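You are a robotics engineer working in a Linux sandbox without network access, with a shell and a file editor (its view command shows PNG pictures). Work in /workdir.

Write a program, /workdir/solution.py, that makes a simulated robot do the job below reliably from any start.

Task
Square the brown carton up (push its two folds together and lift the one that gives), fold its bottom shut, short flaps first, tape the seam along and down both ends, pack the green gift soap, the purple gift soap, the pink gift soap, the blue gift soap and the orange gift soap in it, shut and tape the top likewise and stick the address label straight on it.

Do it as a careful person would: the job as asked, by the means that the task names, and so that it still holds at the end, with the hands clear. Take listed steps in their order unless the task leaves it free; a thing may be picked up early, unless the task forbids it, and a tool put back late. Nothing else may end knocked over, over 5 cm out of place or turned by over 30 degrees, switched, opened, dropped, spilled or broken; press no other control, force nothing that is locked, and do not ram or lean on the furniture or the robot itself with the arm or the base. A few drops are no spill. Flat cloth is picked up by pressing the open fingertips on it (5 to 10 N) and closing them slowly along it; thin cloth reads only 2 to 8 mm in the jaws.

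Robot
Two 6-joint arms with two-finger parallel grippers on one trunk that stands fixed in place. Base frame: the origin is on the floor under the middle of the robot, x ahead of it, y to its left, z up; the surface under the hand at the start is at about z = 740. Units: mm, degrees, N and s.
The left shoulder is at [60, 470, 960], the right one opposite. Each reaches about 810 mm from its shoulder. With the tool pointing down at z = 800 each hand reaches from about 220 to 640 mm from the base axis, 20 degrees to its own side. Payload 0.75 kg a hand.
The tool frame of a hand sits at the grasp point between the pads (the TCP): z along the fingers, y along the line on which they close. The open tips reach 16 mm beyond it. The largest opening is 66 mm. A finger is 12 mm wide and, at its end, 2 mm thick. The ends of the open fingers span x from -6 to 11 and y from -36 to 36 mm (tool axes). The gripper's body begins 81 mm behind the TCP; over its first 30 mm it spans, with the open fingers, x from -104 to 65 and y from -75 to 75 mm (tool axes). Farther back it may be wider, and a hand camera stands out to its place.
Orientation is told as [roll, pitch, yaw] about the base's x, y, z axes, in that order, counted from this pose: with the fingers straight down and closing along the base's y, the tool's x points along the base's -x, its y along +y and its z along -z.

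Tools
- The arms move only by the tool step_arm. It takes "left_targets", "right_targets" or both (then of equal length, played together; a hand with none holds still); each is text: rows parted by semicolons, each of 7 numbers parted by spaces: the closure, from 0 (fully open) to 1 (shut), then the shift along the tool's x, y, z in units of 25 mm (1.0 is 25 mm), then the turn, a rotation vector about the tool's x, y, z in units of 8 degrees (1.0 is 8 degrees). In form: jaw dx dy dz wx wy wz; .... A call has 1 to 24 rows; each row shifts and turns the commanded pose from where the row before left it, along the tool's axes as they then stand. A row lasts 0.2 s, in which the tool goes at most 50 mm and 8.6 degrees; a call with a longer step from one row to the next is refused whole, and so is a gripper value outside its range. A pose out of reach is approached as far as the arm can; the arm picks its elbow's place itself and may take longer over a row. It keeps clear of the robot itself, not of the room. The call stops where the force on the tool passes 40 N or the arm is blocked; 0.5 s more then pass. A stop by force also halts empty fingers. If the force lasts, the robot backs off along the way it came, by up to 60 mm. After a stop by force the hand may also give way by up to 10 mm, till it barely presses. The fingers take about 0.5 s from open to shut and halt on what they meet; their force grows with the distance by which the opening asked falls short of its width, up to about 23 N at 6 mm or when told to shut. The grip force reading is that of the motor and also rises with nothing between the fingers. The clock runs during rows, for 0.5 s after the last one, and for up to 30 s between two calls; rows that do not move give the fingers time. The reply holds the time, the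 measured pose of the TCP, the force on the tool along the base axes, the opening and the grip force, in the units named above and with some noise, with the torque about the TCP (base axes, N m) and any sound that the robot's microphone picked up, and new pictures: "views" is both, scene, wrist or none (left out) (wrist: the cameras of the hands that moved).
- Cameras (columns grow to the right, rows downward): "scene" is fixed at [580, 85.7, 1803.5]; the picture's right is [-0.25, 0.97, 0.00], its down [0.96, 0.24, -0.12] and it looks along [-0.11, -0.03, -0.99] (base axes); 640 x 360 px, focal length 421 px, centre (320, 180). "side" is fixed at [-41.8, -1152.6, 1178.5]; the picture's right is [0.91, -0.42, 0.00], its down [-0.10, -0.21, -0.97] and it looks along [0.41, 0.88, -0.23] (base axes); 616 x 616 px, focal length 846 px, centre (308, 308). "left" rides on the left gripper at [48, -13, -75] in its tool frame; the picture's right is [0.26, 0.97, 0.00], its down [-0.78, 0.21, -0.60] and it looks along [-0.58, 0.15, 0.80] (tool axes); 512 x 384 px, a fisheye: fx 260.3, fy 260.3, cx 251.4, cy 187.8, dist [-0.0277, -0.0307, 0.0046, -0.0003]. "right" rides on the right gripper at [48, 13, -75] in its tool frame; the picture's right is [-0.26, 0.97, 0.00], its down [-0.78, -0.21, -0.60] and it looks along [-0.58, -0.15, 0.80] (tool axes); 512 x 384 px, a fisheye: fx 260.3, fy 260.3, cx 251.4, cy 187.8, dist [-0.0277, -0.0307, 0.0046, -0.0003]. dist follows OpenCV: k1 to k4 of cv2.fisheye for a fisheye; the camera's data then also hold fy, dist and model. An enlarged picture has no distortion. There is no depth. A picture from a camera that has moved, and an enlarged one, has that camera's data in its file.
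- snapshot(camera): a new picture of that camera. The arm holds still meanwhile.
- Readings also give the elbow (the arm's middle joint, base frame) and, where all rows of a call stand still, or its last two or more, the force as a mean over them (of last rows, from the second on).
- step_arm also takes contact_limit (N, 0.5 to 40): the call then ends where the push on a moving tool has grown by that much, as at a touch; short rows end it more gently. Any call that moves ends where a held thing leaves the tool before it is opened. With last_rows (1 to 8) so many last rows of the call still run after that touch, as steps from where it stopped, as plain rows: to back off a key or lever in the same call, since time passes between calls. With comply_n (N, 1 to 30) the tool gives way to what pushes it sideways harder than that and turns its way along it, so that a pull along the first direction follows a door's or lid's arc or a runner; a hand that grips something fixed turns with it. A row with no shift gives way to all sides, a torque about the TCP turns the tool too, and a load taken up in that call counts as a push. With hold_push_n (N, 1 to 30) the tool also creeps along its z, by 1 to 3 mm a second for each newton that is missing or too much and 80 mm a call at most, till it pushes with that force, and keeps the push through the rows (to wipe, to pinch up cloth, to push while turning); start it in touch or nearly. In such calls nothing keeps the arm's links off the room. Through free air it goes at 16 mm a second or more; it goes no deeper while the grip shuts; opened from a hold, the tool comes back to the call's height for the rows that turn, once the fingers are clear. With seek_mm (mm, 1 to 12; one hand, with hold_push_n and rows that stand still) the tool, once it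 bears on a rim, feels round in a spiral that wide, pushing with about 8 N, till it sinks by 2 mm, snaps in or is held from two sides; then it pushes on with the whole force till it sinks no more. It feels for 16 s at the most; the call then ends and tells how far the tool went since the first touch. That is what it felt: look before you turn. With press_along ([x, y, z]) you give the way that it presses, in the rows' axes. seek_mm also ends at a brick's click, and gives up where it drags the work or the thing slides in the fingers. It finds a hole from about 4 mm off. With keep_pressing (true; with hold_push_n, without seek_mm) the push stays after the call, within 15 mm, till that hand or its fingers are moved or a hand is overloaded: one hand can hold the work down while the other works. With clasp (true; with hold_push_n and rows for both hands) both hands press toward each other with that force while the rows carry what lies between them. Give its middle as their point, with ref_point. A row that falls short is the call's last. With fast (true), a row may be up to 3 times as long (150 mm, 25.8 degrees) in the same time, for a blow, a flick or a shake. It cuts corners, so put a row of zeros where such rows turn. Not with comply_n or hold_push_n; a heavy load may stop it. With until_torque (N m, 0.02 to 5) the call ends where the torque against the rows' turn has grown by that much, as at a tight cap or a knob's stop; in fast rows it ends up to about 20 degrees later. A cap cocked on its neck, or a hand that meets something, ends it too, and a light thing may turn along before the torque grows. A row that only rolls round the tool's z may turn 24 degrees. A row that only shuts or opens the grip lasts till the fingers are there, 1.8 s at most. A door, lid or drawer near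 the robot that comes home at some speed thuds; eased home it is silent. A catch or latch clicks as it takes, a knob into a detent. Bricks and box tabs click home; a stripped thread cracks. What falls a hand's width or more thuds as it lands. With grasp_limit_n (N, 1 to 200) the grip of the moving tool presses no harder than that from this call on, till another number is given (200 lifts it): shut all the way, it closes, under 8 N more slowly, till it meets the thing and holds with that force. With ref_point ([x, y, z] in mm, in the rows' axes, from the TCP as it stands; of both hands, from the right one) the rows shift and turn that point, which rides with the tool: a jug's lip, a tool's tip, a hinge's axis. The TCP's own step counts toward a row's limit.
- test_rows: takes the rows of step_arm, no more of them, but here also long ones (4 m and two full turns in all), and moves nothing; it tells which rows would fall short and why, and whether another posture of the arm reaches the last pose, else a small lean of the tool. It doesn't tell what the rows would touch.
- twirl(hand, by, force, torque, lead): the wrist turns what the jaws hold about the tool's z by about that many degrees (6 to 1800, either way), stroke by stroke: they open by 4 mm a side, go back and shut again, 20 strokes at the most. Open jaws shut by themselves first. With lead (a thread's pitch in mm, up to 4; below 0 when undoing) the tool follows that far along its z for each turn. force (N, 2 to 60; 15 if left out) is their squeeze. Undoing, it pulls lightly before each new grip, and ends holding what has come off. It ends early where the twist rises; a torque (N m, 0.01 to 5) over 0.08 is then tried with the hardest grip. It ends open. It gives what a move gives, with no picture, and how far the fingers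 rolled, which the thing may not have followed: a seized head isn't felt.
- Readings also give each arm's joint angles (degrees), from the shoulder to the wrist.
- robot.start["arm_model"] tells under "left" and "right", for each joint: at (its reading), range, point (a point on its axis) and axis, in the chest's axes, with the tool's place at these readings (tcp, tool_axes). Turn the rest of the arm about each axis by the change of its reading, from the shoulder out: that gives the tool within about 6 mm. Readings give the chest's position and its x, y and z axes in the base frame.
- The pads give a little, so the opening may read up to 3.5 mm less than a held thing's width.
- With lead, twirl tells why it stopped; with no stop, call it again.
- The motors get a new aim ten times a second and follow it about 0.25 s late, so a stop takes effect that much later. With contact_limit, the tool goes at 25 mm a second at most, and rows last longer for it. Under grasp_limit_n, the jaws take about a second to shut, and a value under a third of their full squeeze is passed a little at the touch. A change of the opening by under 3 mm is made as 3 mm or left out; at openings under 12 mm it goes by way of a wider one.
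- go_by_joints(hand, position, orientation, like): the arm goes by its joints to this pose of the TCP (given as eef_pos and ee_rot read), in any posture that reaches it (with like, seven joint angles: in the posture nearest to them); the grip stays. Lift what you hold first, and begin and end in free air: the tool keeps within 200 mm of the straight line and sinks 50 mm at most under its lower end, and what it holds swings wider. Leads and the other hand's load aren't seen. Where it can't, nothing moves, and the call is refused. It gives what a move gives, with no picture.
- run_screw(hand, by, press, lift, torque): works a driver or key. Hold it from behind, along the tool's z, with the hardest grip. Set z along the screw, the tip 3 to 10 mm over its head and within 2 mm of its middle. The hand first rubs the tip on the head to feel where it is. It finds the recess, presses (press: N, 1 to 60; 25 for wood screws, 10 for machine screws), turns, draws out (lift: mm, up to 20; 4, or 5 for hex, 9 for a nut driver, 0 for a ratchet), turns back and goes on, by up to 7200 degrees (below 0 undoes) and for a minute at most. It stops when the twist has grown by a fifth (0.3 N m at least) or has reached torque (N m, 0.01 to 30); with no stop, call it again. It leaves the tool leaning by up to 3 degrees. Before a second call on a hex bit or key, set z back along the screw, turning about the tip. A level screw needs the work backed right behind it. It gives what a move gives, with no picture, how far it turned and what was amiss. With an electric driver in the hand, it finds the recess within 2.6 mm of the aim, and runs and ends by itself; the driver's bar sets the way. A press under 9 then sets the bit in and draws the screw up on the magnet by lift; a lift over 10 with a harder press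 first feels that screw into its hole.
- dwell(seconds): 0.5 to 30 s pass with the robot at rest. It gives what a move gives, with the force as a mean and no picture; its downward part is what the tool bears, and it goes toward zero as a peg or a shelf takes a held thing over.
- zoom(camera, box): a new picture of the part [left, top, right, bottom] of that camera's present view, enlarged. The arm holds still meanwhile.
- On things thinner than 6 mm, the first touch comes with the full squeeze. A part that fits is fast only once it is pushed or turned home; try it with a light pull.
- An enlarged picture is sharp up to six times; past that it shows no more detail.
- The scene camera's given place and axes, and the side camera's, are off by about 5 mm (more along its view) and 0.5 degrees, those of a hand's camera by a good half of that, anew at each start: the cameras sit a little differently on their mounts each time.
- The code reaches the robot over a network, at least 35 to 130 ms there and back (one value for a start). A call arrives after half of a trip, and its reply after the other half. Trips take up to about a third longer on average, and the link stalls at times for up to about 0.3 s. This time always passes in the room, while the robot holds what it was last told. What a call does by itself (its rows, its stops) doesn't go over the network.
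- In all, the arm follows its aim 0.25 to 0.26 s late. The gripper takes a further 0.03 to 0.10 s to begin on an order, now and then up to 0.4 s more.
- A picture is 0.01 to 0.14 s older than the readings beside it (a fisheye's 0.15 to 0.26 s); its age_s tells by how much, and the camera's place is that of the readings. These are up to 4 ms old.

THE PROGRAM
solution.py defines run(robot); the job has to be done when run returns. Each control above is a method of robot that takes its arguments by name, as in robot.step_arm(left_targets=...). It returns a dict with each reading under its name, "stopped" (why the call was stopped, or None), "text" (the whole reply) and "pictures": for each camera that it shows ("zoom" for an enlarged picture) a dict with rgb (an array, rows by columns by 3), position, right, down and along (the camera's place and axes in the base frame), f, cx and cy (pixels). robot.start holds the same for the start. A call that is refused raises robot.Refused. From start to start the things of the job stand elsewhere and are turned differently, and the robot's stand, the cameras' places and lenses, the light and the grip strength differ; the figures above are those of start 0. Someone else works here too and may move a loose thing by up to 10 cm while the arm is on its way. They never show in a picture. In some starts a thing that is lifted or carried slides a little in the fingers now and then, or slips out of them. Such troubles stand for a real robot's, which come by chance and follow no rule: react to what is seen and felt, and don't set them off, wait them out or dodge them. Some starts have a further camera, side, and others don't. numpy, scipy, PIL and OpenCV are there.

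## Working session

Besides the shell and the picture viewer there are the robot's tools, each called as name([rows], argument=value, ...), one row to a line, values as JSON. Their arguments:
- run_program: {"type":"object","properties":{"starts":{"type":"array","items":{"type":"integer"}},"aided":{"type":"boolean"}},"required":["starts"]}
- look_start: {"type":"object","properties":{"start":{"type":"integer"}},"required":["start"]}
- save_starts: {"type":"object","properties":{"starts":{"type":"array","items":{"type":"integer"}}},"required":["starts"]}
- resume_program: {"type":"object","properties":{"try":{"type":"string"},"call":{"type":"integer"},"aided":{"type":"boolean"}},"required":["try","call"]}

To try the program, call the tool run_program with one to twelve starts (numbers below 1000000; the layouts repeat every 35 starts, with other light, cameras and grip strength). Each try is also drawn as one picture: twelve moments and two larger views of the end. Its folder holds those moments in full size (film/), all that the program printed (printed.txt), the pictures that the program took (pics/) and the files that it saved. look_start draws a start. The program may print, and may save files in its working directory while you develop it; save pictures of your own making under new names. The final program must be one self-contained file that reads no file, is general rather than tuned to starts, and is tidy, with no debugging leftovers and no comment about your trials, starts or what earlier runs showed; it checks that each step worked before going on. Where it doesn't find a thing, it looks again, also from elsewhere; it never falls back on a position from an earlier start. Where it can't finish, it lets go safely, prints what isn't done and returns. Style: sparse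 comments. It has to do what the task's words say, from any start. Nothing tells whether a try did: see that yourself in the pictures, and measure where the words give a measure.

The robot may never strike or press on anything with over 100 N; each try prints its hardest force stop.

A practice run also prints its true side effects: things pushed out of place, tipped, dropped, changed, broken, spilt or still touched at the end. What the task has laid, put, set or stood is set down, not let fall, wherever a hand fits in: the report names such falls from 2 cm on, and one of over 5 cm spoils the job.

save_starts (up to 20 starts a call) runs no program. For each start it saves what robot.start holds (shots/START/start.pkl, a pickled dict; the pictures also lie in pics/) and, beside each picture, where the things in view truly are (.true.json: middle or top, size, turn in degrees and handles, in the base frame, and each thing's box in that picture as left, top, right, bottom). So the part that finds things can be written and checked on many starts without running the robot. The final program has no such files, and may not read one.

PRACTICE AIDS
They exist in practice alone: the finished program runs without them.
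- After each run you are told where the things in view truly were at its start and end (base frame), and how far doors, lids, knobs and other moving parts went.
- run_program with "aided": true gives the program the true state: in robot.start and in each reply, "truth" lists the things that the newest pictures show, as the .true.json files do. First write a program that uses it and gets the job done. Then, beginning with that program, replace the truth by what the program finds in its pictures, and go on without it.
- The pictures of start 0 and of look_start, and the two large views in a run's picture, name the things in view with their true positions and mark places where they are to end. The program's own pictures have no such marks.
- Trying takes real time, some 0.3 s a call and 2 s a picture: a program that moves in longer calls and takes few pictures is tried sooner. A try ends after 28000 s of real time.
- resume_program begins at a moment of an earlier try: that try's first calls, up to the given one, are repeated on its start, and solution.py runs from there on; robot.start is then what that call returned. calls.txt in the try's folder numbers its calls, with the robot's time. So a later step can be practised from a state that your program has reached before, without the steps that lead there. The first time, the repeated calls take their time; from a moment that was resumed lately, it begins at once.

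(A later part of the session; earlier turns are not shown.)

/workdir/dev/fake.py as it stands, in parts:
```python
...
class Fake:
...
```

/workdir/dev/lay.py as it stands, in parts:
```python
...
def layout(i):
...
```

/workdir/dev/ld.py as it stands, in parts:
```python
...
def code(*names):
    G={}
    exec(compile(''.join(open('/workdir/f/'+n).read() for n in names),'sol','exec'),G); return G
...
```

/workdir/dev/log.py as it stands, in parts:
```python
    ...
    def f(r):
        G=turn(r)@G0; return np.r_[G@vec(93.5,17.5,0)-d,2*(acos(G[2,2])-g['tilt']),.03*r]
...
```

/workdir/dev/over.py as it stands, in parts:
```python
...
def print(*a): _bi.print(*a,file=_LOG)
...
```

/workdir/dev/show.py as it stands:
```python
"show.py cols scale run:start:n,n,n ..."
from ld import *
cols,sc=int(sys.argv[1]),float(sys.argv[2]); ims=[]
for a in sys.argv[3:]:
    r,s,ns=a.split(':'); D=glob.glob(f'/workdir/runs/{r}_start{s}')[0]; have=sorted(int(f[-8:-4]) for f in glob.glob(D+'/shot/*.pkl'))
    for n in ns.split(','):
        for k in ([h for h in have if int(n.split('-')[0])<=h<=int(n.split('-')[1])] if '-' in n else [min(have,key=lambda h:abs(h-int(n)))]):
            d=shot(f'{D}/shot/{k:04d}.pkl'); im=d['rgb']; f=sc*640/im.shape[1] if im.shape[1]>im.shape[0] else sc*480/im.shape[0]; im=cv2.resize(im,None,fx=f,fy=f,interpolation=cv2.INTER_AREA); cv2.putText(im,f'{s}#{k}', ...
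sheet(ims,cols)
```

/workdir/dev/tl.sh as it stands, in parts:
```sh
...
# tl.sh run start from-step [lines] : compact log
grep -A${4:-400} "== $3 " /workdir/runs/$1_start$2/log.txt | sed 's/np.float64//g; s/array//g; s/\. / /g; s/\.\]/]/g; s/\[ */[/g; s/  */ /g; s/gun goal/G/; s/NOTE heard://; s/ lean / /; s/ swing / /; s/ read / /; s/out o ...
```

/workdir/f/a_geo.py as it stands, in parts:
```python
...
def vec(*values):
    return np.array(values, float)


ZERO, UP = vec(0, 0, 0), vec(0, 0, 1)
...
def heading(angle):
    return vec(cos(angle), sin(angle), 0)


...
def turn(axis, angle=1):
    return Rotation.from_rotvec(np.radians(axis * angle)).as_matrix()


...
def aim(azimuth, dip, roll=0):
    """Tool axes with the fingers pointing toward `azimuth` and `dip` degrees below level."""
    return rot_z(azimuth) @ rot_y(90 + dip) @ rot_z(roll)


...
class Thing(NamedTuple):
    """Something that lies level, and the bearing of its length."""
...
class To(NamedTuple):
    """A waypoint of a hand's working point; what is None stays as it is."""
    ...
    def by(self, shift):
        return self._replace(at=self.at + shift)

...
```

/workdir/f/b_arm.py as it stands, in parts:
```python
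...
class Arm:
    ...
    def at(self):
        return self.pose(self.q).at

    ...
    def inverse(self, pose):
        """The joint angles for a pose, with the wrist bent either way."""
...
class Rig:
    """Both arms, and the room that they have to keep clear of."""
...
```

resume_program(try="124_start69", call=52)

```text
start 69: the program ran to its end; ended at 107 s after 45 calls; force stops 0; side effects: none; picture: runs/125_start69/film.png
truly, at the start (base frame, mm): brown carton middle [422.0, 12.0, 743.0], turned -82.0 degrees; green gift soap middle [340.0, 246.0, 764.0], turned 12.0 degrees; brown carton inside top [383.0, 7.0, 820.0], turned -82.0 degrees; purple gift soap middle [449.0, 264.0, 764.0], turned 5.0 degrees; pink gift soap middle [327.0, 330.0, 764.0], turned 7.0 degrees; blue gift soap middle [435.0, 348.0, 764.0], turned 14.0 degrees; orange gift soap middle [367.0, 423.0, 764.0], turned 11.0 degrees; address label middle [365.0, -435.0, 824.0], turned -91.0 degrees; brown carton left bottom flap middle [338.0, 36.0, 749.0], turned to 0.0 degrees (shut 90.0, open 0.0); brown carton front bottom flap middle [339.0, 0.0, 743.0], turned to -0.0 degrees (shut 90.0, open 0.0); brown carton left wall middle [417.0, 47.0, 749.0], turned to 2.0 degrees (shut 90.0, open 0.0); brown carton back bottom flap middle [361.0, -148.0, 754.0], turned to 0.0 degrees (shut 90.0, open 0.0); soap board middle [381.0, 339.0, 744.0], turned 9.0 degrees; brown carton back wall middle [444.0, -136.0, 754.0], turned to 178.0 degrees (shut 90.0, open 0.0); brown carton left top flap middle [496.0, 58.0, 749.0], turned to 0.1 degrees (shut 90.0, open 0.0); brown carton front top flap middle [505.0, 24.0, 743.0], turned to 0.1 degrees (shut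 90.0, open 0.0)
truly, at the end (base frame, mm): brown carton middle [422.0, 12.0, 743.0], turned -82.0 degrees; green gift soap middle [340.0, 246.0, 764.0], turned 12.0 degrees; brown carton inside top [383.0, 7.0, 820.0], turned -82.0 degrees; purple gift soap middle [449.0, 264.0, 764.0], turned 5.0 degrees; pink gift soap middle [327.0, 330.0, 764.0], turned 7.0 degrees; blue gift soap middle [435.0, 348.0, 764.0], turned 14.0 degrees; orange gift soap middle [367.0, 423.0, 764.0], turned 11.0 degrees; address label middle [365.0, -435.0, 824.0], turned -91.0 degrees; brown carton left bottom flap middle [338.0, 36.0, 749.0], turned to 0.0 degrees (shut 90.0, open 0.0); brown carton front bottom flap middle [339.0, 0.0, 743.0], turned to -0.0 degrees (shut 90.0, open 0.0); brown carton left wall middle [417.0, 47.0, 749.0], turned to 2.0 degrees (shut 90.0, open 0.0); brown carton left top flap middle [496.0, 58.0, 749.0], turned to 0.1 degrees (shut 90.0, open 0.0); brown carton front top flap middle [505.0, 24.0, 743.0], turned to 0.1 degrees (shut 90.0, open 0.0); brown carton back bottom flap middle [361.0, -148.0, 754.0], turned to 0.0 degrees (shut 90.0, open 0.0); brown carton back wall middle [444.0, -136.0, 754.0], turned to 178.0 degrees (shut 90.0, open 0.0); brown carton back top flap middle [527.0, -124.0, 754.0], turned to 0.0 degrees (shut 90.0, open 0.0)
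truly, parts that move: brown carton left bottom flap turns from 90 (shut) to 0 (open) degrees: 0 at the start, 0 to 0 on the way, 0 at the end; brown carton front bottom flap turns from 90 (shut) to 0 (open) degrees: -0 at the start, -0 to -0 on the way, -0 at the end; brown carton left wall turns from 90 (shut) to 0 (open) degrees: 2 at the start, 2 to 2 on the way, 2 at the end; brown carton back bottom flap turns from 90 (shut) to 0 (open) degrees: 0 at the start, 0 to 0 on the way, 0 at the end; brown carton back wall turns from 90 (shut) to 0 (open) degrees: 178 at the start, 178 to 178 on the way, 178 at the end; brown carton left top flap turns from 90 (shut) to 0 (open) degrees: 0.1 at the start, 0.1 to 0.1 on the way, 0.1 at the end; brown carton front top flap turns from 90 (shut) to 0 (open) degrees: 0.1 at the start, 0.1 to 0.1 on the way, 0.1 at the end; brown carton back top flap turns from 90 (shut) to 0 (open) degrees: 0 at the start, 0 to 0 on the way, 0 at the end
```

```bash
cd /workdir && cat runs/125_start69/log.txt | cut -c1-700
```

```text
#52 == 1 square the carton t0 real71
#55 left hand would fall short: row 7, 8, 9, 10, 11, 12, 13, 14, 15, 16, 17, 18, 19, 20, 21, 22, 23 (row 7: the arm would meet the robot's body; short by 5.0 mm and 0.0 degrees; no clear posture reaches the last pose from here)
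#55 9 90 742 41:335 43:329 45:320 47:311 49:308 52:305
#55 0 90 742 41:338 43:332 45:323 47:314 49:308 52:305
#55 9 90 736 41:341 43:332 45:326 47:317 49:308 52:305
#55 9 75 742 41:335 43:329 45:320 47:311 49:305 52:305
#55 9 105 742 41:335 43:329 45:320 47:311 49:308 52:308
#55 -10 90 742 41:338 43:332 45:323 47:317 49:308 52:308
#55 25 90 742 41:320 43:314 45:305 47:305 49:302 52:299
#55 DONE t104 real84
```

```bash
cd /workdir && cl(){ sed 's/np.float64//g; s/array//g; s/\. / /g; s/\.\]/]/g; s/\[ */[/g; s/  */ /g' | cut -c1-${1:-170}; }; for d in runs/124_start{35,44,50,51,54,60,66,97,103} runs/120_start{41,42,61,67}; do echo "${d##*_}: $(grep -B1 -E '== (9|14|15) ' $d/log.txt | grep look | sed 's/.* t\[/[/' | tr '\n' ' ') $(grep -B1 -E '== 9 ' $d/log.txt | grep look | sed 's/.*standi//; s/true.*//')"; done | cl; sed -n '/== 15/,$p' runs/124_start35/log.txt | grep -v NOTE | head -8 | cl;  cd dev; python3 show.py 2 .9 124:35:717,718 124:97:464,465
```

```text
start35: [-0 1 -28 -4] [? 1 -28 4] [0 1 -28 4] [404 29 87 92 -2 -1 9 -30] moved [-2 2 0] 
start44: [-0 1 -27 -4] [-0 1 -27 -4] [-1 1 -27 -4] [424 33 89 91 -4 1 -5 -30] moved [0 0 1] 
start50: [-0 1 -29 -4] [-0 1 -29 -4] [0 1 -29 -4] [386 29 87 91 -3 0 0 -28] moved [1 2 0] 
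start51: [-0 1 -28 -4] [? 1 -28 -4] [-0 1 -28 -4] [383 39 88 92 -4 -7 -2 -28] moved [2 2 0] 
start54: [-0 1 -27 -4] [-0 1 -27 -4] [0 1 -27 -4] [412 94 91 91 -3 0 -5 -30] moved [-2 2 0] 
start60: [-0 1 -29 -4] [? 1 -29 -4] [0 1 -29 -4] [383 36 89 91 -2 1 -6 -28] moved [1 0 0] 
start66: [-0 1 -28 -4] [-0 1 -28 -4] [0 1 -28 -4] [387 50 90 92 -2 0 -5 -31] moved [1 1 0] 
start97: [-1 1 -29 -4] [-1 1 -29 4] [0 1 -29 4] [384 31 88 92 -4 0 -7 -31] moved [1 1 0] 
start103: [-0 0 -28 -4] [? 0 -28 -4] [1 0 -28 -4] [397 104 88 93 -1 5 4 -30] moved [-3 1 -1] 
start41: [-0 1 -29 -4] [-0 1 -29 -4] [-1 1 -29 -4] [399 26 86 92 -3 -1 -6 -32] moved [0 0 0] 
start42: [-0 1 -27 -4] [? 1 -27 -4] [0 1 -27 -4] [381 71 89 91 -3 -1 -6 -27] moved [0 -1 0] 
start61: [0 1 -28 -4] [0 1 -28 -4] [-0 1 -28 -4] [384 79 88 92 -2 -1 2 -30] moved [1 1 0] 
start67: [-0 1 -28 -4] [-0 1 -28 -4] [0 1 -28 -4] [386 29 89 91 -3 0 -6 -30] moved [0 -3 0] 
#701 == 15 fold the top t1222 real1496
#715 FORCE l 32 [-20 25 4] [68 27 98 -47 24 70] ['hold_short_flaps', 'follow', 'follow']
#716 STOP stopped in row 2 (right hand): the arm was blocked (hand on something outside); 
#716 FORCE l 2 [-1 2 -1] [68 27 98 -47 24 70] ['hold_short_flaps', 'follow', 'follow']
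#716 FORCE r 1 [1 1 0] [36 27 87 4 50 -14] ['hold_short_flaps', 'follow', 'follow']
#716 TROUBLE stopped in row 2 (right hand): the arm was blocked (hand on something outside); the commanded pose is now the measured one ['fold_top:1676', 'hold_short_flap
#718 w88 b[90 90 ? ?] t[2 2 -28 4]
#726 look standi [422 -88 47 93 0 1 2 -31] moved [12 -7 -3] true-est [3.9 -3 -1 ] 3 w88 b[90 ? ? ?] t[1 2 -28 4]
```

View /workdir/v/a.png

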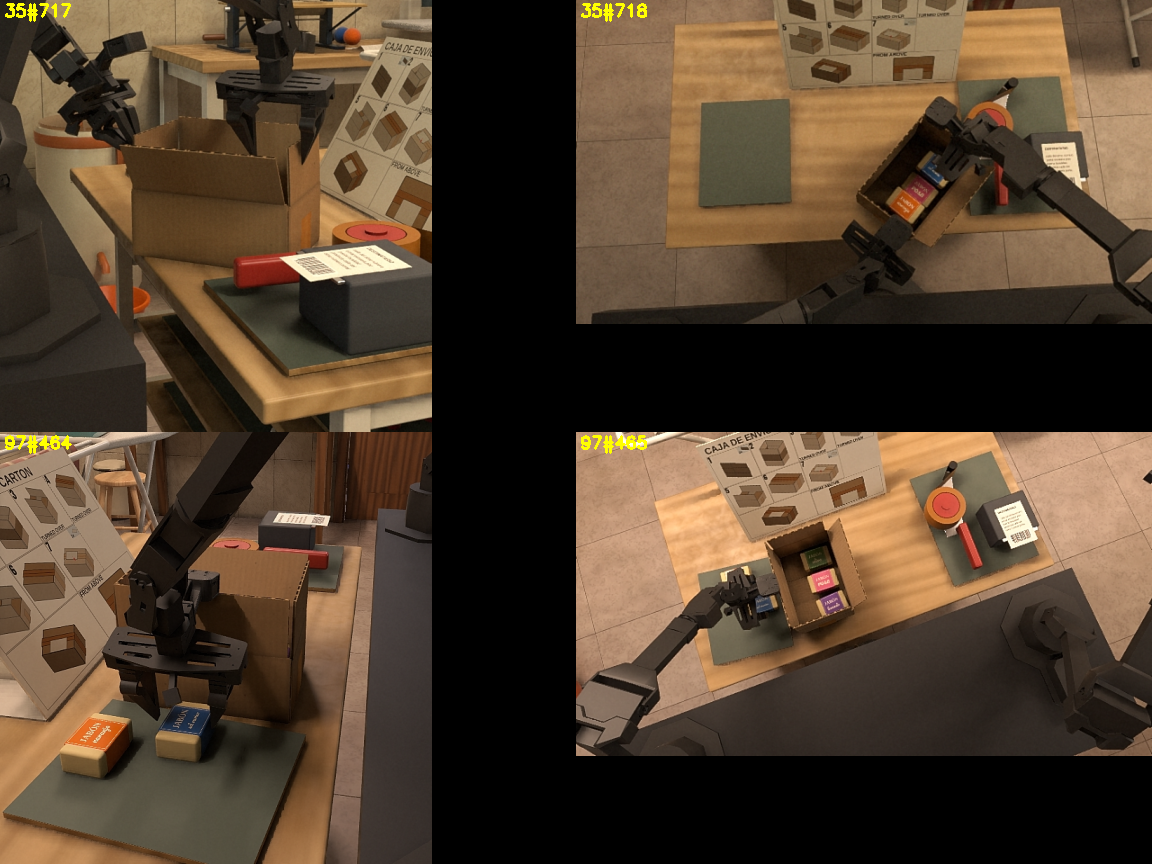

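```bash
cd /workdir && cat > dev/cl <<'E'
#!/bin/bash
sed 's/np.float64//g; s/array//g; s/\. / /g; s/\.\]/]/g; s/\[ */[/g; s/  */ /g; s/NOTE heard://' | cut -c1-${1:-170}
E
chmod +x dev/cl; cat > dev/t_q5.py <<'E'
from ld import *
from fake import Fake
from lay import layout
G=code(*sorted(f for f in os.listdir('/workdir/f') if f.endswith('.py'))); globals().update(G)
for i in range(35):
    L=layout(i)
    if L['label'][1]>-470: continue
    r=Rig(Fake(i,G)); a=r.right; a.tip=ZERO
    lab=Thing(vec(*L['label'],824),L.get('lyaw',-90)+90); gun=Thing(lab.at(0,109,-46),lab.angle)
    grip = To(gun.at(44, 0, -7), turn(heading(gun.angle), -6) @ aim(gun.angle, 72, 180), .4)
    put=To(gun.at(40,12,-8),aim(gun.angle,72,180))
    print(i,L['label'],round(gun.angle),*[a.inverse(p)[0][3:].round() for p in (grip,grip.by(UP*200),put,put.by(UP*220))])
E
cd dev; python3 t_q5.py; cd ..; grep -E "stroke|see 0" runs/124_start35/log.txt | head -14 | dev/cl 130; sed -n '/^#7[0-9][0-9]/,/^#843/p' runs/124_start50/log.txt | grep -E "stroke|gap" | dev/cl 130;  sed -n '/^#6[3-9][0-9]/,/^#683/p' runs/124_start54/log.txt | grep -E "stroke|FORCE|STOP" | head -6| dev/cl 130
```

```text
1 [ 325. -515.] -1 [ -51.   15. -113.] [ -14.   55. -155.] [ -40.    9. -123.] [  -7.   57. -159.]
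6 [ 417. -476.] -1 [ -30.   24. -134.] [ -14.   57. -154.] [ -19.   19. -143.] [  -7.   58. -157.]
10 [ 366. -528.] 0 [ -40.   15. -130.] [ -12.   54. -161.] [ -21.   11. -147.] [  -5.   56. -165.]
12 [ 376. -502.] 2 [ -38.   17. -130.] [ -13.   54. -159.] [ -22.   12. -145.] [  -5.   56. -163.]
13 [ 368. -500.] 1 [ -39.   17. -126.] [ -13.   55. -157.] [ -25.   12. -140.] [  -6.   56. -161.]
15 [ 343. -479.] 2 [ -45.   17. -117.] [ -15.   56. -151.] [ -34.   12. -126.] [  -8.   57. -155.]
27 [ 335. -521.] 0 [ -49.   14. -117.] [ -13.   54. -158.] [ -34.    9. -132.] [  -6.   56. -162.]
28 [ 438. -535.] 3 [ -24.   20. -153.] [ -10.   54. -169.] [  -6.   17. -169.] [  -2.   57. -173.]
29 [ 318. -480.] -1 [ -49.   18. -107.] [ -16.   57. -146.] [ -44.   11. -112.] [  -9.   58. -150.]
#251 FORCE r 28 [27 -4 -8] [1 45 61 65 76 -42] ['stroke', 'stroke', 'land']
#252 FORCE r 28 [26 -3 -8] [1 45 62 65 76 -42] ['stroke', 'stroke', 'land']
#253 FORCE r 27 [26 -4 -7] [1 45 62 65 76 -42] ['stroke', 'stroke', 'land']
#272 FORCE r 29 [28 -5 -8] [1 45 61 65 76 -37] ['stroke', 'stroke', 'land']
#295 stroke (-1, -46, -2, 2) False 0 goal [-127 0 -2] read [-126 -0 -1] F4 g22.8 true [-131 58 -7] [-11 -1 6] tls -49 2 -16
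#297 see 0 [0 -8 0 0] 0.18 goal [-99 0 32] read [-93 0 34] F0 g22.4 true [-92 53 30] [-9 -3 3] tls -23 7 -9
#308 see 0 [0 -8 0 0] 0.17 goal [-99 0 11] read [-109 -4 11] F5 g21.9 true [-97 57 18] [-11 1 -1] tls -26 8 -12
#316 see 0 [0 -8 0 0] 0.16 goal [-99 0 28] read [-101 -2 27] F0 g21.8 true [-88 56 34] [-11 0 -1] tls -27 8 -11
#327 see 0 [0 -8 0 0] 0.20 goal [-99 0 7] read [-113 -7 5] F7 g22.3 true [-95 52 16] [-11 1 -4] tls -27 8 -11
#338 see 0 [0 -8 0 0] 0.18 goal [-99 0 1] read [-107 -4 -0] F7 g23.0 true [-84 57 17] [-11 2 -6] tls -31 8 -12
#346 see 0 [0 -8 0 0] 0.20 goal [-99 -0 28] read [-100 -0 28] F0 g21.8 true [-88 49 32] [-8 1 0] tls -26 5 -10
#357 see 0 [0 -8 0 0] 0.22 goal [-99 0 -0] read [-113 -5 -0] F8 g23.1 true [-89 51 15] [-10 3 -5] tls -31 6 -13
#360 stroke (0, -99, 30, 4) False 0 goal [30 0 -0] read [10 -4 -1] F8 g23.1 true [36 50 15] [-9 3 -5] tls -29 7 -10
#426 FORCE r 28 [26 -1 -9] [2 45 62 65 75 -44] ['stroke', 'stroke', 'land']
#706 gap 22.9 N 10.2 lag [-1.2 0.1 0.3]
#709 gap 21.6 N 32.5 lag [1.8 3.1 1.6]
#720 FORCE r 29 [26 -2 -11] [-0 54 59 66 82 -46] ['stroke', 'stroke', 'land']
#737 FORCE r 27 [25 -2 -11] [0 54 58 65 82 -44] ['stroke', 'land', 'roll']
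#740 FORCE r 31 [29 -4 -11] [-0 54 59 66 82 -45] ['stroke', 'stroke', 'land']
#741 FORCE r 28 [25 -4 -12] [-0 54 59 66 82 -45] ['stroke', 'stroke', 'land']
#742 FORCE r 28 [25 -5 -12] [-0 54 59 66 82 -45] ['stroke', 'stroke', 'land']
#760 FORCE r 32 [29 -6 -12] [-0 54 59 66 82 -41] ['stroke', 'stroke', 'land']
#765 stroke (-1, -46, -2, 2) False 0 goal [-125 0 -2] read [-122 2 4] F8 g22.6 true [-129 50 -2] [-7 -1 6] tls -49 1 -8
#830 stroke (0, -99, 30, 4) False 0 goal [30 -0 -3] read [14 -5 -4] F8 g22.9 true [37 37 16] [-6 3 -6] tls -29 5 -5
#840 gap 21.8 N 10.8 lag [0.8 -0.8 2.8]
#634 stroke (-1, -46, -2, 2) True 2 goal [-126 -0 -2] read [-119 -1 -7] F5 g22.6 true [-128 -13 -27] [4 -5 1] tls -41 18 -0
#661 stroke (0, -99, 30, 4) True 9 goal [30 -0 20] read [17 -7 19] F5 g22.2 true [17 -8 14] [2 4 -0] tls -19 2 -3
#667 STOP stopped in row 6 (left hand): the force on the tool passed its limit at 40 N (th
#667 FORCE l 3 [-3 1 -0] [35 34 90 52 44 -96] ['tape', 'run_tape', 'run_tape']
#700 FORCE l 29 [-5 6 28] [64 21 116 -76 22 95] ['tape', 'hold_shut']
#727 FORCE r 27 [24 4 -13] [8 57 58 83 70 -65] ['lift', 'go', 'trim']
```

```bash
cd /workdir && sed -n '/== 5 /,/^#295/p' runs/124_start35/log.txt | grep -E "see|gap|glance" | head -6 | dev/cl 130; sed -n '/== 16/,/^#765/p' runs/124_start50/log.txt | grep -E "see|gap|glance|TROU|NOTE" | head -16 | dev/cl 130; cd dev; python3 show.py 3 .8 124:35:220-256 124:50:623,636,637,658,670,671,694,713
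```

```text
#224 glance (([5., -3]), -1)
#236 gap 23.0 N 12.2 lag [-0.6 -4.5 -0.9]
#239 gap 22.1 N 20.7 lag [0.2 0.8 1.2]
#243 see -1 [0 0 0 0] 0.23 goal [-141 0 -46] read [-144 0 -49] F0 g21.8 true [-147 54 -51] [-11 0 0] tls -50 8 -12
#254 see -1 [0 -0 0 0] 0.23 goal [-125 -0 -46] read [-125 0 -41] F5 g21.9 true [-132 55 -49] [-11 -1 2] tls -49 8 -12
#262 see -1 [0 -5 0 0] 0.22 goal [-141 -0 -46] read [-143 0 -47] F0 g22.3 true [-147 54 -52] [-10 -3 3] tls -49 5 -13
#625 glance (([1., 1]), 0)
#634 gap 23.1 N 9.4 lag [0.8 -1 0.4]
#635 TROUBLE stopped in row 12 (right hand): the held thing left the tool; the commanded pose is now the measured one ['tape:1411'
#662 glance (([2., 1]), 0)
#669 TROUBLE something is in the right hand's way ['tape:1411', 'g:1899', 'take_gun:1445', 'lower:415'] l[303 -53 843] gap65.5 r[3
#696 glance (([1., 1]), 0)
#706 gap 22.9 N 10.2 lag [-1.2 0.1 0.3]
#709 gap 21.6 N 32.5 lag [1.8 3.1 1.6]
#713 see -1 [0 0 0 0] 0.15 goal [-142 -0 -46] read [-140 -1 -48] F0 g21.6 true [-143 34 -49] [-4 1 1] tls -50 2 -4
#724 see -1 [0 -0 0 0] 0.17 goal [-124 0 -46] read [-124 2 -43] F5 g21.6 true [-128 36 -46] [-4 -0 1] tls -51 3 -2
#732 see -1 [0 -2 0 0] 0.16 goal [-141 0 -46] read [-144 1 -47] F0 g21.8 true [-147 33 -48] [-3 -1 1] tls -50 2 -3
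#743 see -1 [0 -2 0 0] 0.18 goal [-125 0 -46] read [-125 2 -42] F7 g21.8 true [-128 35 -47] [-3 -2 2] tls -50 2 -2
#751 see -1 [0 -5 0 0] 0.20 goal [-142 -0 -46] read [-143 2 -46] F0 g22.1 true [-146 37 -47] [-4 -2 3] tls -50 0 -6
#762 see -1 [0 -5 0 0] 0.20 goal [-125 0 -46] read [-125 -0 -41] F8 g22.1 true [-129 40 -45] [-5 -1 4] tls -51 0 -6
```

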